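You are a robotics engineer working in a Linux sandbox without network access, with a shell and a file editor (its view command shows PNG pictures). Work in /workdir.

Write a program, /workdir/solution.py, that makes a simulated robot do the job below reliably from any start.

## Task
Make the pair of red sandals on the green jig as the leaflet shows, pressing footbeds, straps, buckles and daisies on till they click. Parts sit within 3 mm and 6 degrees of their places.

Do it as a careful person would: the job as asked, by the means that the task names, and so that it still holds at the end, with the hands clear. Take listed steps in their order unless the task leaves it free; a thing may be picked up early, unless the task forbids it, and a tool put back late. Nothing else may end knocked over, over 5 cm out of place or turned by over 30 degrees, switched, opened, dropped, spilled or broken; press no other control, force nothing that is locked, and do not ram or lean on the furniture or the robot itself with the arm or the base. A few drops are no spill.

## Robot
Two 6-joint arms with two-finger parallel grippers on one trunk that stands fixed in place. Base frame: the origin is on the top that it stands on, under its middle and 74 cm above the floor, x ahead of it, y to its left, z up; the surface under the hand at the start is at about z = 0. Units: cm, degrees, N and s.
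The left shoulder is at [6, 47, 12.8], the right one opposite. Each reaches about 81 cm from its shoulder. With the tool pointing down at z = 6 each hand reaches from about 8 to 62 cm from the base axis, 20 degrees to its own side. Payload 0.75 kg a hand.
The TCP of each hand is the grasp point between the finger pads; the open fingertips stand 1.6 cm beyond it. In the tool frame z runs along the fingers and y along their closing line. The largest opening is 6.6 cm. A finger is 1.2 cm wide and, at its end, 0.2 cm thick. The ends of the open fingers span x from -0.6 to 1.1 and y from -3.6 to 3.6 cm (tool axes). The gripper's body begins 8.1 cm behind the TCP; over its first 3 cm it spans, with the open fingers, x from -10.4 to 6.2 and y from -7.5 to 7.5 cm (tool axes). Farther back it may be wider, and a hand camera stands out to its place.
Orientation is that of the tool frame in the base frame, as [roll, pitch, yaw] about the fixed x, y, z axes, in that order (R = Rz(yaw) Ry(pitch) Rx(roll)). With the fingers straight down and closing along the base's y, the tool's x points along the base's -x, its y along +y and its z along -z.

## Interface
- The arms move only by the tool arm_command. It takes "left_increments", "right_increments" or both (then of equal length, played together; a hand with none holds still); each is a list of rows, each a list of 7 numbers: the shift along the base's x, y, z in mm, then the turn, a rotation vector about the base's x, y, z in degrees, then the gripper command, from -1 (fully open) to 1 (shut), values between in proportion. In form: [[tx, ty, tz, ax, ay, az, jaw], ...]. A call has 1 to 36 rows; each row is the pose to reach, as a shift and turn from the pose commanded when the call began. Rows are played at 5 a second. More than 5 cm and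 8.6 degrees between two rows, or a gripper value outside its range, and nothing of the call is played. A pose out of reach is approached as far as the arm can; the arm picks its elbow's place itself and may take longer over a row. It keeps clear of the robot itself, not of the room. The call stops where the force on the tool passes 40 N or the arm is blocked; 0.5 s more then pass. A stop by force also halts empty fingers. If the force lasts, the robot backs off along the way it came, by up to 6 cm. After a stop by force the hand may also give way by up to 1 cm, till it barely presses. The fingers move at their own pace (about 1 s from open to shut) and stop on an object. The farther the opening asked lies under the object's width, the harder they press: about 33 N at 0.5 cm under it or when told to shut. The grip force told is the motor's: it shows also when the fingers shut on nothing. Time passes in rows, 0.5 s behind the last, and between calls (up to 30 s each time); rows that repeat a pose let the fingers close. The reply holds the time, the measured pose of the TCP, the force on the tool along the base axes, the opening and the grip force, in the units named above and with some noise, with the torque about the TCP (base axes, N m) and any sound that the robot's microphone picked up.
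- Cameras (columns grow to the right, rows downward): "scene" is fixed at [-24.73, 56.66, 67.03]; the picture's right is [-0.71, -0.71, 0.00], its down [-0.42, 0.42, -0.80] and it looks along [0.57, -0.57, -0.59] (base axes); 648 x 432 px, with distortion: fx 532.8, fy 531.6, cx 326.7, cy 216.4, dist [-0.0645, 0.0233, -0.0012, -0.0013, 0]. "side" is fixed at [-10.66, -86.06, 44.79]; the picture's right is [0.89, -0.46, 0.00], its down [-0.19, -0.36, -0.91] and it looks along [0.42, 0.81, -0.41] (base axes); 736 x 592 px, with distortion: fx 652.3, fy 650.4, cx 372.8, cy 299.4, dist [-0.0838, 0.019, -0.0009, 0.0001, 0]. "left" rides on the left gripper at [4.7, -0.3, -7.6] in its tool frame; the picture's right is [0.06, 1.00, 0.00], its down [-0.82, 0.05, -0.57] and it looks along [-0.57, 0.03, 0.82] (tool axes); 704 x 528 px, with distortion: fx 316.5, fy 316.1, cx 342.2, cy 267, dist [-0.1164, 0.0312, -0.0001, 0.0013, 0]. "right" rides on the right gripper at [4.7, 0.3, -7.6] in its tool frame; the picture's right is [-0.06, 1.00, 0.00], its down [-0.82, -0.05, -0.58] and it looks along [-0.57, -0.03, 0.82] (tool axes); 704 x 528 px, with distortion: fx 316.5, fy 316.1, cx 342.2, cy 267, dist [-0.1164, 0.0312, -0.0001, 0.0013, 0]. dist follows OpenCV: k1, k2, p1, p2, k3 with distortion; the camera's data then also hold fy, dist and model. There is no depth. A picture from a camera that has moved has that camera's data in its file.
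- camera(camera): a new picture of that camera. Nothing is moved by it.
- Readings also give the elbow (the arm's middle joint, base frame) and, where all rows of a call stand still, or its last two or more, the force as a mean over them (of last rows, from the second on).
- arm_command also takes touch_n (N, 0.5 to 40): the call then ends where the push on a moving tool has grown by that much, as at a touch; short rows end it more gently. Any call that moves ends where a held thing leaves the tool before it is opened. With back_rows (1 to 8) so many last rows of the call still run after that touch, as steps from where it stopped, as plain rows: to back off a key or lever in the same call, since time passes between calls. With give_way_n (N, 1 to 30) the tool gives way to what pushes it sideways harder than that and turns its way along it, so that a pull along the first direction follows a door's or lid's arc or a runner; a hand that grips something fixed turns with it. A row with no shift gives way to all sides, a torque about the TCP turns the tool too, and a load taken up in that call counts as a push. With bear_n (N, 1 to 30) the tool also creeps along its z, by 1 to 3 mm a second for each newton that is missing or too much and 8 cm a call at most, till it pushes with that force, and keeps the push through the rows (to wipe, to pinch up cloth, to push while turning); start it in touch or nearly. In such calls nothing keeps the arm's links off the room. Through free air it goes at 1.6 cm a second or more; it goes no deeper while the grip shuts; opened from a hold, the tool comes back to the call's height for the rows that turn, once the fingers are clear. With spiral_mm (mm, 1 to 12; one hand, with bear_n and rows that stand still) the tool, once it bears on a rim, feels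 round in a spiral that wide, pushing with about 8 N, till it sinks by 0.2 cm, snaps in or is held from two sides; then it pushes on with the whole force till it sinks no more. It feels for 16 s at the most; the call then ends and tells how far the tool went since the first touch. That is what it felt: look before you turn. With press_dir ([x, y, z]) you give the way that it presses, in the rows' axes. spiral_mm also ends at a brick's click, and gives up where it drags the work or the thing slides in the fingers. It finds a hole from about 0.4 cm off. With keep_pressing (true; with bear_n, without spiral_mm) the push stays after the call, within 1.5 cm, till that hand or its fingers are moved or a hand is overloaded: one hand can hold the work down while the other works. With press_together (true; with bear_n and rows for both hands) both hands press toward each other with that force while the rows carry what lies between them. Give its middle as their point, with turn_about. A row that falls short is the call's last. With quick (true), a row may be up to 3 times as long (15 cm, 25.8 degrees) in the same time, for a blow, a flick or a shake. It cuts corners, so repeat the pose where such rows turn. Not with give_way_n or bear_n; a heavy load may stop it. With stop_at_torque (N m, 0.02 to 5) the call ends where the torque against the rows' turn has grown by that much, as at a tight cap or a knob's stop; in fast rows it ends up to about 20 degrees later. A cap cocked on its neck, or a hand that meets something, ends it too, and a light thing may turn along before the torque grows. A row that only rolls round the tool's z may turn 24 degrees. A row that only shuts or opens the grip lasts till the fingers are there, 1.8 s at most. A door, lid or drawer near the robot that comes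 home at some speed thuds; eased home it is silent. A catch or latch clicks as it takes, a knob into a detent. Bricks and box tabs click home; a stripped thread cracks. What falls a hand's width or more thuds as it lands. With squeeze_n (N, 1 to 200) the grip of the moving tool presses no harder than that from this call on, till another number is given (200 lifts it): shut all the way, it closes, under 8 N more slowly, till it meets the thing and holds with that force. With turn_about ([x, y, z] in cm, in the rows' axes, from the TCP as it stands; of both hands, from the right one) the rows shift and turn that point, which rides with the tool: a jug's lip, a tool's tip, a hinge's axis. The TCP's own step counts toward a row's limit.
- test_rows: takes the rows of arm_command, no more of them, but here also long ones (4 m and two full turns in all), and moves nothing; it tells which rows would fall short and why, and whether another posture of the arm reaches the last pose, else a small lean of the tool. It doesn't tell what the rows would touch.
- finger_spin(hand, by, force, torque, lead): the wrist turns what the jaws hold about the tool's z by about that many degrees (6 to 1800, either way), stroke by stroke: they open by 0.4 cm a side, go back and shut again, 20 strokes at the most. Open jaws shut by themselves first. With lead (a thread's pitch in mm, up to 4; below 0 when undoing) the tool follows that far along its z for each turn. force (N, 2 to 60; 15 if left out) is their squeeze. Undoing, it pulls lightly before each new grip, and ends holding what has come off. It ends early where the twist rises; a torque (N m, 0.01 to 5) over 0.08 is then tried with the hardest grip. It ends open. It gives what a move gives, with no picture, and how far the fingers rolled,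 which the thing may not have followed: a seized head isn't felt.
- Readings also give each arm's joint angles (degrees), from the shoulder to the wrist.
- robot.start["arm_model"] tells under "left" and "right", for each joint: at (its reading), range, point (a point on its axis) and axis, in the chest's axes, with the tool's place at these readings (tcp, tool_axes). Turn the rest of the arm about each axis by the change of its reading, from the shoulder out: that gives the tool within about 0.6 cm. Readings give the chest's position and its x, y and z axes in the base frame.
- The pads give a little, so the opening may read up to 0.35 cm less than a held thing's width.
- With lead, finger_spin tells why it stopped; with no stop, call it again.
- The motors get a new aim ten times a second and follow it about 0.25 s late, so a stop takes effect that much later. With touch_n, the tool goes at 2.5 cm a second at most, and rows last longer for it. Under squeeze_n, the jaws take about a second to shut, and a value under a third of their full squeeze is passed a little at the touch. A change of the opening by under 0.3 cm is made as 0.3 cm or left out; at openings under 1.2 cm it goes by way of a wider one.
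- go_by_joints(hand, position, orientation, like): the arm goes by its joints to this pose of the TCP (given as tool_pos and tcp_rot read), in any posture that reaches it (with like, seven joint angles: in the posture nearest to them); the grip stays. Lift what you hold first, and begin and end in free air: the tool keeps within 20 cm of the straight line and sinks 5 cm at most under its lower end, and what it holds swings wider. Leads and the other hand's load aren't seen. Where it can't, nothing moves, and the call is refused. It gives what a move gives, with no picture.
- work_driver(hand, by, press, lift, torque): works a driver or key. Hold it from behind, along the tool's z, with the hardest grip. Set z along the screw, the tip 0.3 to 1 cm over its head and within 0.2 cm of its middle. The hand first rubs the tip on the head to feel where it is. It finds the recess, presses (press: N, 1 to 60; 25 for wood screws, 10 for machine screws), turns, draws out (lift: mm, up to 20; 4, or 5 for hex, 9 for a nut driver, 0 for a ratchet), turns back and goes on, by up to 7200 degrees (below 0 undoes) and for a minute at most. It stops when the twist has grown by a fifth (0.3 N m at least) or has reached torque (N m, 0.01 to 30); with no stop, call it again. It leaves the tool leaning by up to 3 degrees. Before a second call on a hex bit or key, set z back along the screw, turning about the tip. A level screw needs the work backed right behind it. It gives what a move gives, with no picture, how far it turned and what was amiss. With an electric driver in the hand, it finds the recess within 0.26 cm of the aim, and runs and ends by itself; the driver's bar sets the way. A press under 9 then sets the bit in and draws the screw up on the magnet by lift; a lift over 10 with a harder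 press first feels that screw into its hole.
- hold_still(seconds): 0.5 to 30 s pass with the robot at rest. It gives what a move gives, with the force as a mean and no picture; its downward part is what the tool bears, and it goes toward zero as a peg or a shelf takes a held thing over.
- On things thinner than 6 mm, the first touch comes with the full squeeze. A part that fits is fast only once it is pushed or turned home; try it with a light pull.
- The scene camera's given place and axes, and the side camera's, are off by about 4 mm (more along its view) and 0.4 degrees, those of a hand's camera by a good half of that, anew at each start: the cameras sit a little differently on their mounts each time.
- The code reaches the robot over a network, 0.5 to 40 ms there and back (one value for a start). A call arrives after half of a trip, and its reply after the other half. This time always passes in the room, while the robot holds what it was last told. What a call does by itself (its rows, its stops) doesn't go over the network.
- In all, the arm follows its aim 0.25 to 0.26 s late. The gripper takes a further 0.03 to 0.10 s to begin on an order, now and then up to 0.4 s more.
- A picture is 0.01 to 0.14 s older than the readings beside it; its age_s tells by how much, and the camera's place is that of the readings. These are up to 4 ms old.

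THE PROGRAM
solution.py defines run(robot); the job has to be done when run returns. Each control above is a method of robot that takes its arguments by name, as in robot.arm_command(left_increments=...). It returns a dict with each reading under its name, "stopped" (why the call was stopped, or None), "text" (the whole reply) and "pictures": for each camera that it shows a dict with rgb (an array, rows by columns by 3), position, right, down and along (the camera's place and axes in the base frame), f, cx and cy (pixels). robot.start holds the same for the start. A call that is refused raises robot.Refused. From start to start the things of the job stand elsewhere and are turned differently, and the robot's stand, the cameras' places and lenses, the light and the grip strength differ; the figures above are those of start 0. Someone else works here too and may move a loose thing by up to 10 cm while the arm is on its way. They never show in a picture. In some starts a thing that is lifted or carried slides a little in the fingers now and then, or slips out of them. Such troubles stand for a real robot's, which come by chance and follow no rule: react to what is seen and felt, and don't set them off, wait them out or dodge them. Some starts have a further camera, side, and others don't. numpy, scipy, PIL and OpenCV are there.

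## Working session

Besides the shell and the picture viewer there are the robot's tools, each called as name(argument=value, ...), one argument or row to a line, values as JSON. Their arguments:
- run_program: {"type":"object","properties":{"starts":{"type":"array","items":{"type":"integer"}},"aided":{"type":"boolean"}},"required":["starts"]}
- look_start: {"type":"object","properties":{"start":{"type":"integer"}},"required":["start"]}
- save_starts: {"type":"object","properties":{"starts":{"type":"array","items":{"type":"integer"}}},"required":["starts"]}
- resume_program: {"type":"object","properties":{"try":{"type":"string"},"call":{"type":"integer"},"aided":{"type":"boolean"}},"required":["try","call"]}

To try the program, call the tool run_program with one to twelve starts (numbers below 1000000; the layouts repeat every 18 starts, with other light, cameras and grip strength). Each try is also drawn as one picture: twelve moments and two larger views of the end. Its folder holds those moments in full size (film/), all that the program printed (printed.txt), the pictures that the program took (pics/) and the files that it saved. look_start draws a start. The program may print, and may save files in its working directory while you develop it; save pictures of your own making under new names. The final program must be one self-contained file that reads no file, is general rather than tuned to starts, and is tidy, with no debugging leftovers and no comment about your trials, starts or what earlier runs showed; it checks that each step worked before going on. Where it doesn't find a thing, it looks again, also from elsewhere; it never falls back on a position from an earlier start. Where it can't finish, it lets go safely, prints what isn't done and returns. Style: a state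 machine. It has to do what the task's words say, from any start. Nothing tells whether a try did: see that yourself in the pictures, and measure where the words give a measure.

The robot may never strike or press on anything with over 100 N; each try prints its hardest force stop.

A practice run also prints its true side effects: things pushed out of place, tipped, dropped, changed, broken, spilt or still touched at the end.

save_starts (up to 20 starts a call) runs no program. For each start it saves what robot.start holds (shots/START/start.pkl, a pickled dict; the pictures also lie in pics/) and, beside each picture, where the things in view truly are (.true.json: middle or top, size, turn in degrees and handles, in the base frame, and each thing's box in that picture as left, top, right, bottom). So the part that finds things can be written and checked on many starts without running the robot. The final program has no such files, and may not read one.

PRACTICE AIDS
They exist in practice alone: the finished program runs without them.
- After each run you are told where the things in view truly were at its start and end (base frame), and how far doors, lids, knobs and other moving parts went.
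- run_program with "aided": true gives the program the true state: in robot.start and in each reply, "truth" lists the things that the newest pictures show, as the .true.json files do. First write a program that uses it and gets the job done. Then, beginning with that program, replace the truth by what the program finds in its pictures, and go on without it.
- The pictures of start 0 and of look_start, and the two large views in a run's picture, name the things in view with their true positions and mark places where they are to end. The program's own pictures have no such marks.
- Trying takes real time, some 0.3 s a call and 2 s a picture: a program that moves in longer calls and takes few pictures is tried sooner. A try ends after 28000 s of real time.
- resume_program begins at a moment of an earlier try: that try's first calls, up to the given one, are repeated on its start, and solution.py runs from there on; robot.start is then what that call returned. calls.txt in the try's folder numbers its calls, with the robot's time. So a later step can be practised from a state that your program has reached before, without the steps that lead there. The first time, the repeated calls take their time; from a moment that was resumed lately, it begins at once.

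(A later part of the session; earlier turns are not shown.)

```bash
cd /workdir && cat src/f_hand.py src/g_search.py
```

```text
# ---------------------------------------------------------------- arms

FULL_OPENING = 6.6
NEUTRAL = np.array([0, -8, 108, 0, 80, 0.])


class Blocked(Exception):
    """A move ended before its goal."""


def camera_pose(picture):
    axes = np.c_[picture['right'], picture['down'], picture['along']]
    return pose(Rotation.from_matrix(axes).as_matrix(), picture['position'])


class Hand:
    """One arm, moved in true poses of the tool despite its sag, friction and misreadings."""

    def __init__(self, robot, name):
        self.robot, self.name = robot, name
        self.side = 1 if name == 'left' else -1
        self.shoulder = pose(at=np.round(np.add(robot.start['chest position'],
                                                robot.start['arm_model'][name]['point'][1]), 1))
        self.snapped = False
        self.read(robot.start)
        self.given_mount = invert(self.reading) @ camera_pose(robot.start['pictures'][name])
        self.linkage = Linkage(self.shoulder, self.given_mount)
        self.aim, self.aim_is_exact = self.reading, False
        self.grip, self.gains = FULL_OPENING, np.ones(3, np.float32)

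    def view(self):
        picture = self.robot.camera(camera=self.name)['pictures'][self.name]
        reading = camera_pose(picture) @ invert(self.given_mount)
        return View(picture, self.linkage, solve_chain(invert(self.shoulder) @ reading), self.gains)

    def learn_camera(self, views):
        """Balances the colours on the bare table, and finds the camera's mount from the fingers' edges."""
        grid = level_grid(np.arange(8, 17, .5), self.side * np.arange(0, 28, .5), 0)
        rgb = np.vstack([view.colours(view.project(grid))[view.shows(view.project(grid))] for view in views])
        self.gains *= TABLE_GREY / np.median(rgb[rgb.min(1) > .5 * np.percentile(rgb, 90)], 0)
        mounts = []
        for view in map(copy.copy, views):
            view.free = view.free.copy()
            view.hide_fingers(FINGER[:-1], self.opening)
            fingers = Body(make_fingers(FINGERTIP, self.opening), view.tool)
            fit = fit_edges([fingers], [view], [], view.pose, spread(.3, .5), (20, 14, 10, 6, 3, 2), 3.)
            mounts.append((fit.share, to_twist(invert(self.linkage.mount) @ invert(fit.carry @ view.tool) @ view.pose)))
        best = sorted(mounts, key=lambda mount: -mount[0])[:5]
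        self.linkage.mount = self.linkage.mount @ from_twist(np.median([twist for _, twist in best], 0))
        for view in views:
            view.hide_fingers(FINGER, self.opening)

    def read(self, reply):
        self.reading = pose(Rotation.from_euler('xyz', reply[self.name + '_tcp_rot'], degrees=True).as_matrix(),
                            reply[self.name + '_tool_pos'])
        self.joints = solve_chain(invert(self.shoulder) @ self.reading)
        self.opening = reply[self.name + '_opening']
        self.force = np.array(reply.get(self.name + '_mean force', reply[self.name + '_wrist_force']))
        self.posture = reply[self.name + '_joint angles']
        self.snapped = self.snapped or 'snap' in reply.get('heard', '')

    @property
    def tool(self):
        return self.linkage.tool(self.joints)

    def aims(self, joints, ways=0.):
        """Commands that bring the joints to these angles when they turn these ways."""
        sag, friction = np.swapaxes([sag_and_friction(row) for row in joints], 0, 1)
        return joints - sag + friction * ways

    def rows(self, aims, origin):
        poses = self.shoulder @ chain(aims)[0]
        turns = Rotation.from_matrix(poses[:, :3, :3] @ origin[:3, :3].T).as_rotvec(degrees=True)
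        for before, after in itertools.pairwise(turns):
            if np.linalg.norm(after - before) > 180:
                after -= 360 * unit(after)
        jaw = np.clip(1 - 2 * self.grip / FULL_OPENING, -1, 1)
        rows = np.c_[10 * (poses[:, :3, 3] - origin[:3, 3]), turns, np.full(len(poses), jaw)]
        return {self.name + '_increments': rows.tolist()}, poses[-1]

    def play(self, aims, **options):
        for first in range(0, len(aims), 24):
            rows, last = self.rows(aims[first:first + 24], self.aim)
            reply = self.robot.arm_command(**rows, **options)
            self.aim = last
            self.read(reply)
            if reply['stopped'] or 'out of reach' in reply['text']:
                self.aim, self.aim_is_exact = self.reading, False
                raise Blocked(reply['stopped'] or 'out of reach')

    def recover_aim(self):
        """After a stop the commanded pose is known only roughly; a move by joints sets it anew."""
        if not self.aim_is_exact:
            self.aim = self.shoulder @ chain(self.aims([self.joints])[0])[0]
            angles = Rotation.from_matrix(self.aim[:3, :3]).as_euler('xyz', degrees=True)
            self.read(self.robot.go_by_joints(hand=self.name, position=self.aim[:3, 3].tolist(),
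                                              orientation=angles.tolist(),
                                              like=list(self.posture)))
            self.aim_is_exact = True

    def follow(self, path, speed=3.5):
        """Runs along a dense path of joint angles, at most speed cm a row, easing in and out."""
        poses = chain(path)[0]
        distance, angle = apart(poses[:-1], poses[1:])
        length = np.r_[0, np.cumsum(np.maximum(distance / speed, angle / min(6., 3 * speed)))]
        count = int(length[-1]) + 2
        pace = np.ones(count)
        pace[[0, -1]] = .5
        at = np.cumsum(pace) / pace.sum() * length[-1]
        joints = np.array([np.interp(at, length, column) for column in path.T]).T
        ways = np.clip(np.diff(joints, axis=0, prepend=path[:1]) / .05, -1, 1)
        self.play(np.vstack([self.aims(joints, ways), self.aims(joints[-1:], ways[-1]), self.aims(joints[-1:])]))

    def slide(self, goal, speed=1.):
        """Goes straight to the goal."""
        path = self.linkage.joints(between(self.tool, goal, np.linspace(0, 1, 12)))
        if not within_limits(path, -3).all():
            raise Blocked('out of reach')
        self.follow(path, speed)

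    def settle(self, goal, tolerance=.07, tries=5):
        """Nudges the joints until the fingertips rest at the goal."""
        wanted, lag = self.linkage.joints(goal), np.zeros(6)
        for _ in range(tries):
            if self.miss(goal) < tolerance:
                return True
            error = wanted - self.joints
            ways = np.clip(error / .04, -1, 1)
            push = self.aims([wanted], ways) + lag
            self.play(np.vstack([push, push, self.aims([wanted]) + lag]))
            lag = np.clip(lag + .6 * (wanted - self.joints), -.5, .5)
        return self.miss(goal) < tolerance

    def miss(self, goal):
        distance, angle = apart(self.tool @ shift(z=1.6), goal @ shift(z=1.6))
        return max(distance, angle / 10)

    def push(self, contact, forces):
        """Presses straight down with these forces, a row each, where the tool meets something at contact."""
        joints = self.linkage.joints(contact)
        tool, points, axes = chain(joints)
        give = np.cross(axes, tool[:3, 3] + TIP * tool[:3, 2] - points)[:, 2] / -STIFFNESS
        ways = np.sign(give) * ramp(abs(give), 0, .01)
        self.play(self.aims([joints], ways * np.sign(forces)[:, None]) + np.outer(forces, give))

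    def set_grip(self, opening, rows=4, **options):
        self.grip = opening
        self.play(np.repeat(self.aims([self.joints]), rows, 0), **options)

    def detour(self, goal, shares):
        """Joint angles to the goal, rising by these shares towards the neutral posture after and before the ends."""
        ends = np.array([self.joints, self.linkage.joints(goal)])
        neutral = np.where([True, False, False, False, False, True], ends, NEUTRAL)
        knots = [ends[0], *(ends + np.c_[list(shares)] * (neutral - ends)), ends[1]]
        return np.vstack([np.linspace(a, b, 1 + int(abs(b - a).max() / 1.5), endpoint=False)
                          for a, b in itertools.pairwise(knots)] + [ends[1]])

    def route(self, goal, room, points, levels):
        """A path of joint angles to the goal that keeps these points of the tool clear, or None."""
        if not within_limits(self.linkage.joints(goal), -3) or not room.roominess(goal[None], points, levels)[0]:
            return None
        refusals = 0
        for shares in sorted(itertools.product((0, .25, .55, 1), repeat=2), key=sum):
            path = self.detour(goal, shares)
            poses = self.linkage.tool(path)
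            travelled = np.r_[0, np.cumsum(apart(poses[:-1], poses[1:])[0])]
            from_ends = np.minimum(travelled, travelled[-1] - travelled)
            roominess = room.roominess(poses, points, levels, np.minimum(.3 * from_ends, 2.5))
            if (roominess >= np.digitize(from_ends, [1, 3, 6]))[travelled > 1].all() and min(shares) >= refusals / 2:
                if self.can_follow(path[::-4][::-1]):
                    return path
                refusals += 1
        return None

    def can_follow(self, path):
        """Whether the robot would keep clear of itself on this path."""
        picks = np.unique(np.linspace(0, len(path) - 1, 30).round().astype(int))
        rows, _ = self.rows(self.aims(path[picks]), self.aim)
        return 'fall short' not in self.robot.test_rows(**rows)['text']

    def viewpoints(self, target, distance, heading, pitch):
        """Tool poses that show the target above the fingertips, those most like the wish first."""
        turns, leans, nearer = [grid.ravel() for grid in np.meshgrid(
            np.arange(-180, 180, 15), np.arange(-30, 46, 7.5), (1, .85, .7, 1.2))]
        cameras = pose(down(heading + turns, pitch + leans)) @ self.linkage.mount
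        cameras[:, :3, 3] = target - distance * nearer[:, None] * (cameras[:, :3, :3] @ unit(np.array([0, -.36, 1])))
        tools = cameras @ invert(self.linkage.mount)
        order = np.argsort((turns / 35) ** 2 + (leans / 14) ** 2 + (np.log(nearer) / .17) ** 2)
        return tools[order[within_limits(self.linkage.joints(tools), 3)[order]]]

    def upright_poses(self):
        """The tool's pose with the fingers straight down, turned as little as possible first."""
        return pose(down(yaw_of(self.tool) + 180 + np.array([0, 45, -45, 90, -90, 180])), self.tool[:3, 3])
# ---------------------------------------------------------------- searching

def evidence(view, points, colours, others):
    """For each colour, how much better it explains the picture at these points than the known things do."""
    pixels = view.project(points)
    rgb, shown = view.colours(pixels), view.shows(pixels)
    known = cast([Aspect(view, body) for body in others], pixels[shown])[1]
    explained = np.zeros(len(known))
    for colour in np.unique(known):
        explained[known == colour] = likeness(colour, rgb[shown][known == colour])
    out = np.zeros(points.shape[:-1] + (len(colours),), np.float32)
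    out[shown] = np.transpose([likeness(colour, rgb[shown]) - explained for colour in colours])
    return out, shown


def level_grid(xs, ys, z):
    return np.stack(np.broadcast_arrays(xs[:, None], ys, z), -1)


def sees(view, point, lowest=.55):
    ray = view.pose[:3, 3] - point
    return ray[2] > lowest * np.linalg.norm(ray) and view.shows(view.project(point[None])[None])[0, 0]


def best_views(views, point, count):
    """The nearest views of a point, chosen to look from different sides."""
    left, chosen = [view for view in views if sees(view, point)], []
    while left and len(chosen) < count:
        def cost(view):
            ray = view.pose[:3, 3] - point
            repeats = sum(ramp(unit(ray) @ unit(other.pose[:3, 3] - point), .92, 1) for other in chosen)
            return np.linalg.norm(ray) * (1 + .5 * repeats)
        chosen.append(min(left, key=cost))
        left.remove(chosen[-1])
    return chosen


def seeds(colour, size, heights, views, others, area, count, room=None):
    """Places in the area where the views agree on unexplained patches of a colour."""
    cell = np.clip(size / 8, .3, 1)
    xs, ys = np.arange(*area[0], cell), np.arange(*area[1], cell)
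    layers = []
    for z in heights:
        grid, total, weight = level_grid(xs, ys, z), 0, .5
        for view in views:
            pixels = view.project(grid)
            near = view.shows(pixels) * ramp(unit(view.pose[:3, 3] - grid)[..., 2], .45, .7)
            total, weight = total + near * likeness(colour, view.colours(pixels)), weight + near
        layers.append(ramp(total / weight, .25, .6))
    found = np.max(layers, 0) * (room.ground(grid, 3) < BASE_TOP - .5 if room else 1)
    for body in others:
        dots, faces = body.shape.dots(.25)
        cells = ((apply(body.pose, dots[body.shape.colours[faces] == colour])[:, :2] - (xs[0], ys[0])) / cell).round()
        taken = np.zeros(found.shape, bool)
        taken[tuple(cells[((cells >= 0) & (cells < found.shape)).all(1)].astype(int).T)] = True
        found[ndimage.binary_dilation(taken, np.ones((3, 3)))] = 0
    found = ndimage.gaussian_filter(found, size / 3 / cell, mode='constant')
    floor, places = max(.1 * found.max(), .01), []
    while found.max() > floor and len(places) < count:
        i, j = np.unravel_index(found.argmax(), found.shape)
        places.append(np.array([xs[i], ys[j]]))
        found[np.hypot(xs[:, None] - xs[i], ys - ys[j]) < .9 * size] = 0
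    return places


def silhouettes(shape, poses, view, centre, cell, half, colours):
    """The shape at each pose as the view would see it on the level plane through the centre."""
    dots, faces = shape.dots(round(cell / 1.7, 2))
    eye, side = view.pose[:3, 3], 2 * half + 1
    towards = ((invert(poses) @ np.r_[eye, 1])[:, :3] - shape.middle) @ shape.normals[faces].T > 0
    rays = (apply(poses, dots) - eye).astype(np.float32)
    cells = (eye[:2] - centre[:2] + rays[..., :2] * (centre[2] - eye[2]) / rays[..., 2:]) / cell + half + .5
    which, dot = np.nonzero(towards & ((cells >= 0) & (cells < side)).all(-1))
    labels = np.full((len(poses), side, side), -1, np.int8)
    labels[(which, *cells[which, dot].astype(int).T)] = shape.colours[faces[dot]]
    return (labels[:, None] == np.reshape(colours, (-1, 1, 1))).reshape(len(poses), -1).astype(np.float32)


def guesses(shape, rotations, place, floors, views, others, count):
    """Poses near a place, resting on one of the floors, whose silhouettes explain the views best."""
    cell, half, travel = max(.12, shape.radius / 15), 19, 10
    colours = np.unique(shape.colours)
    rotations, floors = np.tile(rotations, (len(floors), 1, 1)), np.repeat(floors, len(rotations))
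    heights = floors - ((shape.corners - shape.middle) @ rotations[:, 2].T).min(0)
    poses = pose(rotations, raised(np.tile(place, (len(heights), 1)), heights)) @ shift(*-shape.middle)
    centre = np.r_[place, heights.min()]
    steps = cell * np.arange(-half - travel, half + travel + 1)
    grid = level_grid(place[0] + steps, place[1] + steps, centre[2])
    near = [body for body in others if np.linalg.norm(body.middle - centre) < body.shape.radius + steps[-1] + 4]
    scores = np.zeros(((2 * travel + 1) ** 2, len(poses)))
    for view in views:
        windows = np.lib.stride_tricks.sliding_window_view(evidence(view, grid, colours, near)[0],
                                                           (2 * half + 1,) * 2, (0, 1))
        scores += windows.reshape(len(scores), -1) @ silhouettes(shape, poses, view, centre, cell, half, colours).T
    poses[:, :2, 3] += cell * (np.transpose(np.divmod(scores.argmax(0), 2 * travel + 1)) - travel)
    scores, chosen = scores.max(0) * cell ** 2 / max(1, len(views)), []
    for k in np.argsort(-scores):
        distance, angle = apart(np.array([p for _, p in chosen] + [poses[k]]), poses[k])
        if len(chosen) < count and scores[k] > 0 and ((angle > 28) | (distance > .5 * shape.radius))[:-1].all():
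            chosen.append((scores[k], poses[k]))
    return chosen
```

```bash
cd /workdir && cat src/h_parts.py src/i_bench.py src/j_plan.py
```

```text
# ---------------------------------------------------------------- parts

PAD_MIDDLE, TIP = .3, 1.6  # x and z of the fingertips' middle in the tool's axes
LEANS = np.arange(-172.5, 181, 7.5)
FROM_ABOVE, FROM_THE_EDGES = LEANS[abs(LEANS) <= 38], LEANS[abs(abs(LEANS) - 90) <= 30]


@dataclass
class Pinch:
    """A place where a left part can be taken, with the fingers leaning round the closing line."""
    point: tuple
    across: np.ndarray  # turns x into the closing line
    width: float
    depth: float  # of the fingertips beyond the point
    leans: np.ndarray
    cost: float = 0.
    funnel: float = 0.  # how much the way in and out bends towards the part's z


@dataclass
class Grasp:
    tool: np.ndarray  # in the part's axes
    way_out: np.ndarray  # in the tool's axes
    width: float
    cost: float

    @property
    def gap(self):
        return min(round(self.width + 1.2, 1), FULL_OPENING)


@dataclass(eq=False)
class Kind:
    name: str
    shape: Shape
    colours: tuple  # what to look for
    seat: tuple  # its place on the left outsole
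    lead_in: float  # how far above its seat it first meets the sandal
    leans: list  # turns about x and y in which it may be found
    pinches: list
    folds: int = 1  # how many turns about z look the same
    soft: bool = False  # it gives in the grip


def band_pinches(points):
    """Pinches of an arch's band from its edges, at points given by x, z and the slope of the band's normal."""
    return [Pinch((x, 0, z), turn(1, -slope), .4, .2, FROM_THE_EDGES, 5) for x, z, slope in points]


ACROSS, ALONG = turn(2, 0), turn(2, 90)
UPRIGHT, FLAT = [(0, 0)], [(0, 0), (90, 0), (-90, 0), (112, 0), (-112, 0)]
TUMBLED = [(0, 0), (90, 0), (-90, 0), (0, 90), (0, -90), (180, 0)]
OUTSOLE, FOOTBED, *_ = KINDS = [
    Kind('outsole', make_outsole(), (CREAM,), (0, 0, 0), .8, UPRIGHT,
         [Pinch((-.11, -.7, .6), ACROSS, 5.6, .32, FROM_ABOVE), Pinch((-.07, -3, .6), ACROSS, 5.2, .32, FROM_ABOVE, 5)],
         soft=True),
    Kind('footbed', make_footbed(), (TAN,), (0, 0, 1), .6, UPRIGHT,
         [Pinch((-.1, -.6, .6), ACROSS, 5.46, .25, FROM_ABOVE), Pinch((-.08, -2.75, 1.1), ACROSS, 5.05, .6, FROM_ABOVE, 8)],
         soft=True),
    Kind('heel strap', make_heel_strap(), (RED,), (0, -6.15, 1.66), .9, TUMBLED,
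         [Pinch((0, 1.4, 3.5), ACROSS, 5.2, .7, LEANS), Pinch((0, -2.03, 3.8), ALONG, .4, .6, LEANS, 6)]
         + [Pinch((x, 1.5, 3.8), ACROSS, .4, .5, LEANS, 7) for x in (-2.4, 2.4)]),
    Kind('instep strap', make_arch(2.535, 1.3, [2.62, 2.92, 3.24, 3.22, 2.95, 2.82, 2.75, 2.68, 2.58], 1.1, .21, 4.83),
         (RED,), (-.08, -.52, 1.7), .9, FLAT,
         [Pinch((0, 0, 1.7), ACROSS, 5.4, .45, LEANS, 0, .8), Pinch((STUD_X, 0, 4.2), ALONG, 2.2, .9, FROM_ABOVE, 3)]
         + band_pinches([(2.535, 1.1, 0), (-2.535, 1.1, 0), (2.2, 3.3, 25), (-2, 3.1, 143)])),
    Kind('toe strap', make_arch(3.02, 1.2, [3.06, 3.02, 2.69, 2.34, 2.14, 2.15, 2.32, 2.63, 2.96], .8, .25, 3.81),
         (RED,), (.04, 3.63, 1.7), .9, FLAT,
         [Pinch((0, 0, 1.5), ACROSS, 6.4, .34, LEANS, 5, .8), Pinch((0, 0, 3.3), ALONG, 1.6, .9, FROM_ABOVE)]
         + band_pinches([(3.02, 1, 0), (-3.02, 1, 0), (1.7, 3.3, 78), (-1.6, 3, 116)])),
    Kind('buckle', make_buckle(), (RED, STEEL), (-.08 + STUD_X, -.52, 6.55), .5,
         [(0, 0), (30, 0), (0, 30), (22, 22), (22, -22), (90, 0), (0, 90), (180, 0)],
         [Pinch((0, 0, .4), ALONG, 1.9, .15, LEANS), Pinch((0, 0, .4), ACROSS, 2.4, .15, LEANS, .5)], folds=2),
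    Kind('daisy', make_daisy(), (YELLOW, WHITE), (.04 + STUD_X, 3.63, 5.53), .6,
         [(0, 0), (35, 0), (60, 0), (90, 0), (180, 0)],
         [Pinch((0, 0, .38), turn(2, yaw), 1.9, .13, LEANS) for yaw in (22.5, 67.5, 112.5, 157.5)], folds=8),
]


class Part(Body):
    def __init__(self, kind, side):
        super().__init__(kind.shape if side > 0 else kind.shape.mirrored(), None)
        self.kind, self.side = kind, side
        self.name = ('left ' if side > 0 else 'right ') + kind.name
        self.seat = shift(*np.multiply(kind.seat, (side, 1, 1)))
        self.on_jig = None  # its pose on the jig, once it is seated

    def rotations(self):
        """The ways it may lie, for a search."""
        leans = np.array([turn(0, x) @ turn(1, y) for x, y in self.kind.leans])
        return (turn(2, np.arange(0, 360, 12))[:, None] @ leans).reshape(-1, 3, 3)

    def grasps(self):
        out, mirror = [], np.diag([self.side, 1, 1])
        for pinch, flip in itertools.product(self.kind.pinches, (-90, 90)):
            for lean in pinch.leans:
                depth = pinch.depth - .25 * abs(np.sin(np.radians(2 * lean))) * (pinch.depth < .35)
                tool = (pose(mirror @ pinch.across @ mirror @ down(flip, lean), mirror @ pinch.point)
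                        @ shift(-PAD_MIDDLE, 0, depth - TIP))
                out.append(Grasp(tool, unit(pinch.funnel * tool[2, :3] - (0, 0, 1)), pinch.width, pinch.cost))
        return out
# ---------------------------------------------------------------- the bench

WORK_AREA = ((-4, 60), (-56, 56))
GOOD_FIT = .5
UPSIDE_DOWN_DOUBT = .12
UNSEEN_HEIGHT = 7


class Bench:
    """What is known about the things on the table."""

    def __init__(self, hands):
        self.hands, self.calibration = hands, Calibration()
        self.jig = Body(make_jig(), None)
        self.boards = {1: Body(make_board(), None), -1: Body(make_board().mirrored(), None)}
        self.parts = [Part(kind, side) for kind in KINDS for side in (1, -1)]

    @property
    def landmarks(self):
        return [body for body in (self.jig, *self.boards.values()) if body.pose is not None]

    @property
    def bodies(self):
        return self.landmarks + [part for part in self.parts if part.pose is not None]

    def leaflet(self):
        """The middle of the leaflet's lower edge, just behind the boards."""
        places = np.array([board.pose[:2, 3] for board in self.boards.values()])
        return places[:, 0].mean() + LEAFLET_GAP, places[:, 1].mean()

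    def half(self, side, overlap=-8):
        """The area on one side of the table's middle, reaching over it by the overlap."""
        return WORK_AREA[0], sorted((self.leaflet()[1] - overlap * side, WORK_AREA[1][side > 0]))

    def room(self, without=None):
        if len(self.landmarks) < 3:
            return Room([], [hand.shoulder[:3, 3] for hand in self.hands], (44, 0), UNSEEN_HEIGHT)
        return Room([body for body in self.bodies if body is not without],
                    [hand.shoulder[:3, 3] for hand in self.hands], self.leaflet())

    def calibrate(self):
        self.calibration.solve()
        for part in self.parts:
            if part.on_jig is not None:
                part.pose = self.jig.pose @ part.on_jig

    def sandal(self, side):
        return [part for part in self.parts if part.side == side and part.on_jig is not None]

    def seat_of(self, part):
        below = [other for other in self.sandal(part.side) if other is not part]
        if below:
            return below[0].pose @ part.seat
        return self.jig.pose @ shift(*FOOTPRINT * (part.side, 1, 1)) @ shift(z=.08)

    def fit_sandal(self, side, views, doubt):
        """Slides and turns a sandal on the jig to where the views show it."""
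        sandal = self.sandal(side)
        fit = fit_edges(sandal, views, self.bodies, sandal[0].pose, spread((doubt, doubt, .002), (.01, .01, 8 * doubt)),
                        (8, 5, 3, 2))
        for part in sandal:
            part.pose = fit.carry @ part.pose
            part.on_jig = invert(self.jig.pose) @ part.pose
        return fit

    def sight(self, view, landmark, reaches, doubt):
        """Fits a landmark in one view, whose pose may be off by about doubt cm, for the calibration."""
        fit = fit_edges([landmark], [view], self.bodies, view.pose, spread(doubt, 2 * doubt), reaches, 6.)
        if fit.count > 12 and fit.share > .45:
            self.calibration.add(view, landmark, invert(view.pose) @ fit.carry @ landmark.pose, fit.information)
        return fit

    def learn_from(self, view):
        for landmark in self.landmarks:
            self.sight(view, landmark, (8, 4, 2), .3)
        self.calibrate()

    def spot(self, landmark, colour, yaws, views, area):
        """Finds a landmark in the first view that shows it well, however far that view's pose is off."""
        for view in views:
            trials = []
            for place in seeds(colour, landmark.shape.radius, [1.], [view], [], area, 1):
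                for _, guess in guesses(landmark.shape, turn(2, yaws), place, [0], [view], [], 8):
                    fit = fit_edges([Body(landmark.shape, guess)], [view], [], view.pose, spread(1.5, 4),
                                    (28, 20, 12, 8, 5, 3), 6.)
                    trials.append((fit.share * (fit.count > 100), fit.carry @ guess, fit.information))
            share, seen, information = max(trials, key=lambda trial: trial[0], default=(0, None, None))
            if share > (.7 if landmark is self.jig else .45):
                if landmark.pose is None:
                    landmark.pose = level_pose(*seen[:2, 3], 0, yaw_of(seen))
                self.calibration.add(view, landmark, invert(view.pose) @ seen, information)
                self.calibrate()
                return True
        return False

    def find_landmarks(self, hand, views):
        """Calibrates an arm on the jig and on its own board; False if one of them isn't found."""
        for landmark, colour, yaws, middle in ((self.jig, GREEN, np.arange(0, 360, 10), 0),
                                               (self.boards[hand.side], BROWN, np.arange(-120, -59, 6), 28)):
            centre = np.array([33, middle * hand.side, 1])
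            ranked = sorted(views, key=lambda view: -view.shows(view.project(
                level_grid(np.arange(-12, 13), np.arange(-12, 13), 0) + centre)).sum()
                / np.linalg.norm(view.pose[:3, 3] - centre) ** .5)
            if not self.spot(landmark, colour, yaws, ranked[:4], centre[:2, None] + (-22, 22)):
                return False
            for view in ranked[:6]:
                self.sight(view, landmark, (24, 16, 10, 6, 3), 1.)
                self.calibrate()
        return True

    def recalibrate(self, views, reaches):
        self.calibration.sightings.clear()
        for view, landmark in itertools.product(views, self.landmarks):
            self.sight(view, landmark, reaches, .3)
        self.calibrate()

    def refine(self, part, views, reaches=(6, 3, 2), doubt=(.3, 6)):
        """Fits a part's pose to the views; doubt says how far off it may be, in cm and degrees."""
        fit = fit_edges([part], views, self.bodies, shift(*part.middle), spread(*doubt), reaches,
                        min(4., 1.5 * part.shape.radius))
        part.pose = fit.carry @ part.pose
        return fit

    def measure(self, part, views):
        """Like refine, but takes a part to lie flat unless the pictures speak against it."""
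        free, leaning = self.refine(part, views), part.pose
        up = unit(part.pose[2, :3] * (abs(part.pose[2, :3]) == abs(part.pose[2, :3]).max()))
        if up @ part.pose[2, :3] > np.cos(np.radians(14)):
            middle = shift(*part.middle)
            part.pose = middle @ from_twist(np.r_[0, 0, 0, np.cross(part.pose[:3, :3] @ up, (0, 0, 1))]) @ invert(
                middle) @ part.pose
            flat = self.refine(part, views, (8, 4, 3, 2), (.2, (.2, .2, 4)))
            if flat.share > free.share - .04:
                return flat
        part.pose = leaning
        return free

    def find(self, part, views, area):
        """Searches these views for a part, within the area; it has no pose afterwards if it isn't there."""
        expected, part.pose = [] if part.pose is None else [part.pose], None
        others, room, size = self.bodies, self.room(), part.shape.radius
        for colour in part.kind.colours:
            trials = []
            for place in seeds(colour, size, np.arange(.6, min(5, 3 * size), .7), views, others, area, 8, room):
                grounds = room.ground(raised(place + oblong(size / 2, size / 2, size / 3), 0)).round(1)
                floors = np.percentile(grounds, [0, 50, 100], method='nearest').clip(0, np.median(grounds) + .9)
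                trials += guesses(part.shape, part.rotations(), place, np.unique(floors),
                                  best_views(views, np.r_[place, 2], 5), others, 6)
            fits = []
            for part.pose in expected + [guess for _, guess in sorted(trials, key=lambda trial: -trial[0])[:14]]:
                fit = self.refine(part, best_views(views, part.middle, 5), (12, 8, 5, 3, 2), (.5, 12))
                fits.append((fit.share - UPSIDE_DOWN_DOUBT * (part.pose[2, 2] < -.7), part.pose))
            share, part.pose = max(fits, key=lambda fit: fit[0], default=(0, None))
            if share > GOOD_FIT:
                return self.measure(part, best_views(views, part.middle, 5))
        part.pose = None
        return None
# ---------------------------------------------------------------- planning

STAND_OFF = 4.5
STEP_COST = 8.


@dataclass
class Step:
    """One carry of a part: to its seat, or to a place from which it can be taken better."""
    hand: Hand
    grasp: Grasp
    goal: np.ndarray
    seats: bool


def backed_off(tool, grasp, distance):
    return tool @ shift(*distance * grasp.way_out)


def posture_cost(hand, tools):
    """How awkward tool poses are for an arm; infinite where it can't take them."""
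    joints = hand.linkage.joints(tools)
    slack = np.minimum(joints - JOINT_LOW, JOINT_HIGH - joints)
    from_base = np.linalg.norm(tools[..., :2, 3] - hand.shoulder[:2, 3], axis=-1)
    cost = (4 * (ramp(slack, 25, 0) ** 2 * (1, 1, 1, 1, 1, .3)).sum(-1) + 4 * ramp(from_base, 22, 12)
            + (np.degrees(np.arccos(np.clip(-tools[..., 2, 2], -1, 1))) / 28) ** 2)
    return np.where(within_limits(joints, 2), cost, np.inf)


def grasp_costs(hands, grasps, poses, room):
    """Cost of each hand and grasp for taking or leaving a part at each of the poses."""
    costs = np.full((len(poses), len(hands), len(grasps)), np.inf)
    for g, grasp in enumerate(grasps):
        tools = poses @ grasp.tool
        which = np.flatnonzero(tools[:, 2, 2] < -.45)
        postures = np.transpose([np.max([posture_cost(hand, at) for at in (
            tools[which], backed_off(tools[which], grasp, STAND_OFF), shift(z=STAND_OFF) @ tools[which])], 0)
            for hand in hands])
        reached = np.isfinite(postures).any(1)
        which, postures = which[reached], postures[reached]
        roominess = np.full(len(which), 3)
        for distance in (0, 1.2, 3):
            free = roominess > 0
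            roominess[free] = np.minimum(roominess[free], room.roominess(
                backed_off(tools[which[free]], grasp, distance), *gripper_points(grasp.gap)))
        costs[which, :, g] = postures + grasp.cost / 2 + np.array([np.inf, 4, 1, 0])[roominess, None]
    return costs


def free_spots(part, room, hands):
    """Roomy level places for setting a part down: some near each arm and some between them."""
    grid = level_grid(np.arange(8, 50, 1.), np.arange(-45, 46, 1.), 0)
    ground = room.ground(grid)
    size = 2 * int(part.shape.radius + 1.2) + 1
    level = (ndimage.maximum_filter(ground, size) - ndimage.minimum_filter(ground, size) < .05) & (ground < 1.2)
    space = ndimage.distance_transform_edt(ground < 2)
    grid[..., 2] = ground
    spots = []
    for wish in [(14, 0)] + [hand.shoulder[:2, 3] + (x, -hand.side * y) for hand in hands
                             for x, y in ((8, 28), (28, 14))]:
        merit = np.where(level, 3 * np.minimum(space, 9) - np.linalg.norm(grid[..., :2] - wish, axis=-1), -np.inf)
        if np.isfinite(merit.max()):
            spots.append(grid[np.unravel_index(merit.argmax(), merit.shape)].copy())
            level &= np.linalg.norm(grid[..., :2] - spots[-1][:2], axis=-1) > 4
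    return spots


def resting_poses(part, spots):
    """The part at each spot, turned all ways, on each side on which it rests safely."""
    leans = [turn(0, x) @ turn(1, y) for x, y in part.kind.leans if x % 90 == y % 90 == 0]
    rotations = (turn(2, np.arange(0, 360, 20))[:, None] @ leans).reshape(-1, 3, 3)
    heights = -((part.shape.corners - part.shape.middle) @ rotations[:, 2].T).min(0)
    return np.vstack([pose(rotations, spot + np.outer(heights, (0, 0, 1))) @ shift(*-part.shape.middle)
                      for spot in spots])


class Planner:
    """Finds the cheapest way of a part to its seat, by way of other places if need be."""

    def __init__(self, part, seat, hands, room, under_way=None):
        self.part, self.hands, self.room = part, hands, room
        self.grasps = part.grasps() + ([under_way.grasp] if under_way else [])
        seats = seat @ pose(turn(2, np.arange(part.kind.folds) * 360 / part.kind.folds))
        self.poses, self.first_rest = np.vstack([part.pose[None], seats]), 1 + len(seats)
        self.costs = grasp_costs(hands, self.grasps, self.poses, room)
        self.costs[1:] += [(1 + grasp.tool[2, 2]) * 25 + grasp.cost for grasp in self.grasps]
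        if under_way:
            self.costs[0] = np.inf
            self.costs[0, hands.index(under_way.hand), -1] = 0

    def bar_seats(self):
        """The part has to be set down and taken anew before it goes to its seat."""
        self.costs[1:self.first_rest, :, -1] = np.inf

    def first_step(self):
        direct = (self.costs[0] + self.costs[1:self.first_rest].min(0)).min()
        if direct > STEP_COST + 4 and len(self.poses) == self.first_rest:
            rests = resting_poses(self.part, free_spots(self.part, self.room, self.hands))
            self.poses = np.vstack([self.poses, rests])
            self.costs = np.vstack([self.costs, grasp_costs(self.hands, self.grasps, rests, self.room)])
        to_go = np.full(len(self.poses), np.inf)
        for _ in range(5):
            to_go[0], to_go[1:self.first_rest] = np.inf, 0
            onward = self.costs + to_go[:, None, None]
            to_go = (self.costs + onward.min(0)).min((1, 2)) + STEP_COST
        totals = self.costs[0] + onward.min(0)
        if not np.isfinite(totals.min()):
            return None
        h, g = np.unravel_index(totals.argmin(), totals.shape)
        goal = onward[:, h, g].argmin()
        self.chosen = np.array([0, goal]), h, g
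        return Step(self.hands[h], self.grasps[g], self.poses[goal], goal < self.first_rest)

    def rule_out(self, ends):
        """Bars the last step's grasp at its start, its goal or both."""
        nodes, h, g = self.chosen
        self.costs[nodes[ends], h, g] = np.inf
```

```bash
cd /workdir && cat src/k_job.py
```

```text
# ---------------------------------------------------------------- the job

# Where a hand looks for things: x, y to its own side, distance, heading to its own side, pitch.
SURVEY = [(32, 0, 30, -55, 0), (32, 3, 28, 0, -10), (22, 6, 25, -100, 0), (28, 20, 30, -130, 0),
          (14, 26, 30, -110, -10), (8, 26, 30, -60, -15), (24, 32, 26, -80, -10), (24, 40, 30, 0, -20),
          (38, 38, 30, 35, -15), (42, 36, 26, -60, -5), (44, 22, 30, -10, -5), (28, 22, 25, 20, -5)]
IN_HAND = spread((.2, .05, .12), (2, 6, 2))
NUDGES = [(0, 0), (0, 0), (.16, 0), (-.16, 0), (0, .16), (0, -.16)]  # in the tool's axes, try after try
PRESSES = (4, 8, 12, 16, 20, 24, 28)
MOST_FORCE = 32
PATIENCE = 8  # setbacks with one part


class Setback(Exception):
    """A step didn't work; the job goes on from the state that is named."""

    def __init__(self, why, state):
        super().__init__(why)
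        self.state = state


class Job:
    """The state machine: each state is a method that returns the next one."""

    def __init__(self, robot):
        self.robot = robot
        self.hands = [Hand(robot, name) for name in ('left', 'right')]
        self.bench = Bench(self.hands)
        self.hand = None  # the working arm; the other one is parked
        self.part = self.step = None
        self.views = []  # close-ups of the part as it lies
        self.in_hand = None  # its pose in the tool's axes while it is held
        self.setbacks = self.tries = 0
        self.state = self.survey

    def run(self):
        while self.state:
            try:
                self.state = self.state()
            except (Setback, Blocked, self.robot.Refused) as trouble:
                print(f'{self.part.name if self.part else "survey"}: {trouble}')
                self.setbacks += 1
                if self.setbacks > PATIENCE + 3:
                    break
                self.state = self.give_up if self.setbacks > PATIENCE else getattr(trouble, 'state', self.recover)
        missing = [part.name for part in self.bench.parts if part.on_jig is None]
        print('Not done: ' + ', '.join(missing) if missing else 'Both sandals are made.')

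    # ---- moving and looking

    def travel(self, goals):
        """Takes the working hand to the first of these poses that it can reach."""
        points, levels = gripper_points(round(self.hand.grip or self.hand.opening, 1))
        if self.in_hand is not None:
            load = apply(self.in_hand, self.part.shape.dots(.5)[0])
            points, levels = np.vstack([points, load]), np.r_[levels, np.zeros(len(load), int)]
        room = self.bench.room(None if self.in_hand is None else self.part)
        for goal in goals[:60]:
            path = self.hand.route(goal, room, points, levels)
            if path is not None:
                return self.hand.follow(path)
        raise Blocked('no free way')

    def park(self):
        self.travel([pose(down(), (31, 45 * self.hand.side, 20))])

    def take_turn(self, hand):
        if self.hand not in (hand, None):
            self.park()
        self.hand = hand

    def nearest_hand(self, point):
        return min(self.hands, key=lambda hand: np.linalg.norm(hand.shoulder[:3, 3] - point))

    def look(self):
        """A picture of the working hand, which also improves the calibration."""
        view = self.hand.view()
        view.hide_fingers(FINGER, self.hand.opening)
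        self.follow_load(view)
        self.bench.learn_from(view)
        self.follow_load(view)
        return view

    def follow_load(self, view):
        if self.in_hand is not None:
            self.part.pose = view.tool @ self.in_hand

    def look_round(self, point, distance, headings, pitch):
        """Pictures of a point, from headings counted from the arm's own direction to it."""
        self.take_turn(self.nearest_hand(point))
        self.hand.grip = FULL_OPENING
        ahead = np.degrees(np.arctan2(*(point - self.hand.shoulder[:3, 3])[1::-1]))
        views = []
        for heading in headings:
            self.travel(self.hand.viewpoints(point, distance, ahead + heading, pitch))
            views.append(self.look())
        return views

    def sweep(self, hand, take_picture):
        """Pictures of the hand's half of the table; each sweep looks from other sides."""
        self.take_turn(hand)
        hand.grip, views = FULL_OPENING, []
        for x, y, distance, heading, pitch in SURVEY:
            self.travel(hand.viewpoints(np.array([x, y * hand.side, 1]), distance,
                                        heading * hand.side + 25 * (self.setbacks % 3) * (-1) ** self.setbacks, pitch))
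            views.append(take_picture())
        return views

    def measure_load(self):
        """Looks how the part sits in the fingers, where it may have slid or swung."""
        if abs(self.hand.opening - self.step.grasp.width) > (1.2 if self.part.kind.soft else .33):
            raise Setback('it is not properly between the fingers', self.recover)
        view, part = self.look(), self.part
        shape = part.shape.squashed(min(1, self.hand.opening / self.step.grasp.width)) if part.kind.soft else part.shape
        others = [body for body in self.bench.bodies if body is not part]
        pads = view.tool @ shift(PAD_MIDDLE, 0, TIP - .4)
        fits = []
        for swing, slide in [(0, 0), *itertools.product((0, -12, 12, -25, 25, -40, 40, -55, 55), (0, .5))]:
            guess = pads @ pose(turn(1, swing), (0, 0, slide)) @ invert(pads) @ part.pose
            fit = fit_edges([Body(shape, guess)], [view], others, pads, IN_HAND * (2.5 if fits else 1),
                            (14, 9, 5, 3, 2), min(4., 2 * shape.radius))
            fits.append((fit.share - .04 * bool(fits), fit.carry @ guess))
            if fits[0][0] > .72:
                break
        share, seen = max(fits, key=lambda fit: fit[0])
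        self.load_share = share, len(fits)
        if share < .42:
            raise Setback('it is not seen in the fingers', self.recover)
        part.pose, self.in_hand = seen, invert(view.tool) @ seen
        return view

    def load_has_shifted(self):
        distance, angle = apart(invert(self.in_hand), self.step.grasp.tool)
        return distance > .6 or angle > 7

    def choose_step(self, planner):
        """Takes the planner's best step that keeps the robot clear of itself."""
        for _ in range(40):
            step = planner.first_step()
            if step is None:
                break
            self.take_turn(step.hand)
            barred = [self.in_hand is None and not self.can_reach(self.part.pose, step.grasp),
                      not self.can_reach(step.goal, step.grasp)]
            if not any(barred):
                self.step = step
                return True
            planner.rule_out(barred)
        return False

    def can_reach(self, place, grasp):
        tool = place @ grasp.tool
        path = self.hand.detour(backed_off(tool, grasp, STAND_OFF), (1, 1))[::-6][::-1]
        return self.hand.can_follow(np.vstack([path, self.hand.linkage.joints(tool)]))

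    def planner(self, under_way=None):
        return Planner(self.part, self.bench.seat_of(self.part), self.hands, self.bench.room(self.part), under_way)

    def release(self):
        self.part.pose, self.in_hand = self.hand.tool @ self.in_hand, None
        self.hand.set_grip(self.step.grasp.gap)
        self.hand.slide(backed_off(self.hand.tool, self.step.grasp, STAND_OFF), .7)

    def press_until_snap(self, contact):
        """Presses harder and harder; gives up where the tool stays too high or sinks too far."""
        hand, before = self.hand, 0
        for force in PRESSES:
            hand.push(contact, np.r_[np.linspace(before, force, 2), force, force])
            height, before = hand.tool[2, 3] - contact[2, 3], force
            if hand.snapped or hand.force[2] > MOST_FORCE or height < -.7 or (height > .45 and force > 10):
                break
        hand.push(contact, np.array([before / 2, 0, 0, 0]))

    # ---- states

    def survey(self):
        """Calibrates both arms on the jig and the boards, and finds the parts."""
        self.bench = Bench(self.hands)
        for hand in self.hands:
            hand.recover_aim()
        self.hand = self.hand or self.hands[1]
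        views = {hand: self.sweep(hand, hand.view) for hand in self.hands}
        for hand in self.hands:
            hand.learn_camera(views[hand])
            if not self.bench.find_landmarks(hand, views[hand]):
                raise Setback('the jig or a board is not found', self.survey)
        for reaches in ((10, 6, 3), (4, 2)):
            self.bench.recalibrate(sum(views.values(), []), reaches)
        for part in self.bench.parts:
            self.bench.find(part, views[self.hands[part.side < 0]], self.bench.half(part.side))
        return self.choose

    def choose(self):
        """The next part in the leaflet's order."""
        self.part = next((part for part in self.bench.parts if part.on_jig is None), None)
        self.setbacks = 0
        if self.part is None:
            return self.finish
        return self.search if self.part.pose is None else self.examine

    def examine(self):
        """Measures from close by how the part lies."""
        self.last_place = self.part.middle
        self.views = self.look_round(self.last_place, 14 + self.part.shape.radius, (55, -55), 12)
        if not self.bench.find(self.part, self.views, self.last_place[:2, None] + (-4, 4)):
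            raise Setback('it is not where it was', self.search_near)
        return self.plan

    def search_near(self):
        views = self.look_round(self.last_place * (1, 1, 0), 30, (-100, -30, 30, 100), -5)
        found = self.bench.find(self.part, views, self.last_place[:2, None] + (-14, 14))
        return self.examine if found else self.search

    def search(self):
        for side in (self.part.side, -self.part.side):
            if self.bench.find(self.part, self.sweep(self.hands[side < 0], self.look), self.bench.half(side, 6)):
                return self.examine
        self.setbacks += 2
        raise Setback('it is not found', self.search)

    def plan(self):
        if not self.choose_step(self.planner()):
            raise Setback('no way to take it', self.examine)
        return self.approach

    def approach(self):
        """Goes to stand before the part, and checks that it is still there."""
        grasp, part = self.step.grasp, self.part
        self.hand.grip = grasp.gap
        self.travel([backed_off(part.pose @ grasp.tool, grasp, STAND_OFF)])
        view, planned = self.look(), part.pose
        check = self.bench.refine(part, [view], (10, 6, 3, 2), (.12, 2))
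        distance, angle = apart(planned, part.pose)
        self.approach_check = check.share, check.count, distance, angle
        part.pose = planned
        if check.count > 20 and (check.share < .35 or distance > .5 or angle > 10):
            raise Setback('it has been moved', self.examine)
        self.bench.measure(part, self.views + [view, view])
        return self.pick

    def pick(self):
        hand, grasp, part = self.hand, self.step.grasp, self.part
        for distance, speed, tolerance in ((2, 1, .12), (0, .4, .1)):
            goal = backed_off(part.pose @ grasp.tool, grasp, distance)
            hand.slide(goal, speed)
            hand.settle(goal, tolerance)
        self.in_hand = invert(hand.tool) @ part.pose
        hand.set_grip(0, 7, squeeze_n=10 if part.kind.soft else 200)
        hand.slide(shift(z=STAND_OFF) @ hand.tool, .8)
        self.measure_load()
        self.tries = 0
        return self.carry

    def carry(self):
        """Brings the part above its goal; a part that has shifted in the fingers may need another goal."""
        if self.load_has_shifted() or self.tries >= len(NUDGES):
            self.step.grasp = replace(self.step.grasp, tool=invert(self.in_hand))
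            planner = self.planner(self.step)
            if self.tries:
                planner.bar_seats()
            if not self.choose_step(planner):
                raise Setback('no place for it as it is held', self.recover)
            self.tries = 0
        self.travel([shift(z=STAND_OFF) @ self.step.goal @ invert(self.in_hand)])
        view = self.measure_load()
        if self.load_has_shifted():
            raise Setback('it has shifted in the fingers', self.carry)
        if self.step.seats and self.part.kind is not OUTSOLE:
            self.bench.fit_sandal(self.part.side, [view], .06)
        return self.seat if self.step.seats else self.set_down

    def set_down(self):
        goal = self.step.goal @ invert(self.in_hand)
        self.hand.slide(shift(z=.8) @ goal)
        self.hand.slide(goal, .25)
        self.hand.settle(goal, .08)
        self.release()
        return self.examine

    def seat(self):
        """Lines the part up just above its seat, lowers it and presses it on."""
        hand, part = self.hand, self.part
        hover = shift(z=part.kind.lead_in + .35)
        hand.slide(hover @ self.seat_pose() @ invert(self.in_hand), .7)
        view = self.measure_load()
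        if part.kind is not OUTSOLE:
            self.bench.fit_sandal(part.side, [view], .06)
        contact = self.seat_pose() @ invert(self.in_hand)
        contact[:2, 3] += contact[:2, :2] @ NUDGES[self.tries]
        hand.slide(hover @ contact, .3)
        hand.settle(hover @ contact)
        hand.snapped = False
        hand.slide(contact, .2)
        if part.kind.soft:
            hand.push(contact, np.array([2, 2, 2, 0, 0]))
            is_home = hand.tool[2, 3] - contact[2, 3] < .4
        else:
            self.press_until_snap(contact)
            is_home = hand.snapped
        if is_home:
            self.release()
            return self.press if part.kind is FOOTBED and not hand.snapped else self.inspect
        self.tries += 1
        hand.slide(shift(z=STAND_OFF) @ hand.tool, .5)
        self.measure_load()
        return self.carry

    def seat_pose(self):
        """The part's seat as last measured, in the symmetric turn that was planned."""
        seat, fold = self.bench.seat_of(self.part), 360 / self.part.kind.folds
        return seat @ pose(turn(2, fold * round(yaw_of(invert(seat) @ self.step.goal) / fold)))

    def press(self):
        """The footbed is too soft to be pressed on by its sides, so the shut fingertips press its top."""
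        hand, part = self.hand, self.part
        self.bench.refine(part, [self.look()], (10, 6, 3, 2), (.2, 3))
        distance, angle = apart(self.seat_pose(), part.pose)
        if distance > .5 or angle > 4:
            raise Setback('it does not lie on its pegs', self.examine)
        hand.set_grip(0, 6, squeeze_n=200)
        rotation = hand.tool[:3, :3]
        for y in (-.8, *np.array(PEGS)[:, 1]):
            contact = pose(rotation, apply(self.seat_pose(), np.array([[0, y, 1.8]]))[0]) @ shift(-PAD_MIDDLE, 0, -TIP)
            hand.slide(shift(z=1.5) @ contact)
            hand.slide(contact, .25)
            self.press_until_snap(contact)
            hand.slide(shift(z=1.5) @ contact)
            if hand.snapped:
                break
        hand.slide(shift(z=STAND_OFF) @ contact)
        if not hand.snapped:
            raise Setback('it has not clicked', self.examine)
        return self.inspect

    def inspect(self):
        """Checks that the part sits in its place, and measures the sandal anew."""
        part, seat = self.part, self.seat_pose()
        part.pose = seat
        views = self.look_round(part.middle, 12 + part.shape.radius, (55, -55), 10)
        fit = self.bench.refine(part, views)
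        self.inspected = fit.share, invert(seat) @ part.pose
        distance, angle = apart(seat, part.pose)
        if fit.share < .4 or distance > (.26 if part.kind is OUTSOLE else .5) or angle > 25 / part.shape.radius:
            raise Setback('it does not sit in its place', self.examine)
        part.pose = seat
        part.on_jig = invert(self.bench.jig.pose) @ seat
        self.bench.fit_sandal(part.side, views, .3)
        return self.choose

    def recover(self):
        """After a stop: gets clear, and lays down whatever is still held."""
        hand = self.hand
        hand.slide(shift(z=3) @ hand.tool, .7)
        hand.recover_aim()
        if self.part is None:
            return self.survey
        if self.in_hand is not None and hand.opening > .12:
            self.part.pose = hand.tool @ self.in_hand
            return self.lay_down
        if self.in_hand is not None:
            self.part.pose, self.in_hand = hand.tool @ self.in_hand, None
            self.last_place, self.part.pose = self.part.middle, None
            return self.search_near
        return self.search if self.part.pose is None else self.examine

    def lay_down(self):
        """Lowers a badly held part onto a free spot until it touches, and lets go."""
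        hand, part = self.hand, self.part
        spots = sorted(free_spots(part, self.bench.room(part), [hand]),
                       key=lambda spot: np.linalg.norm(spot - part.middle))
        goals = []
        for spot in spots:
            for tool in hand.upright_poses():
                corners = apply(tool @ self.in_hand, part.shape.corners)
                under = np.r_[corners[:, :2].mean(0), min(corners[:, 2].min(), tool[2, 3] - TIP - .1)]
                goals.append(shift(*spot - under + (0, 0, 3)) @ tool)
        self.travel(goals)
        hand.slide(shift(z=-2.9) @ hand.tool, .25)
        self.release()
        return self.examine

    def finish(self):
        self.park()

    def give_up(self):
        self.hand.recover_aim()
        if self.in_hand is not None:
            self.lay_down()
        self.park()


def run(robot):
    Job(robot).run()
```

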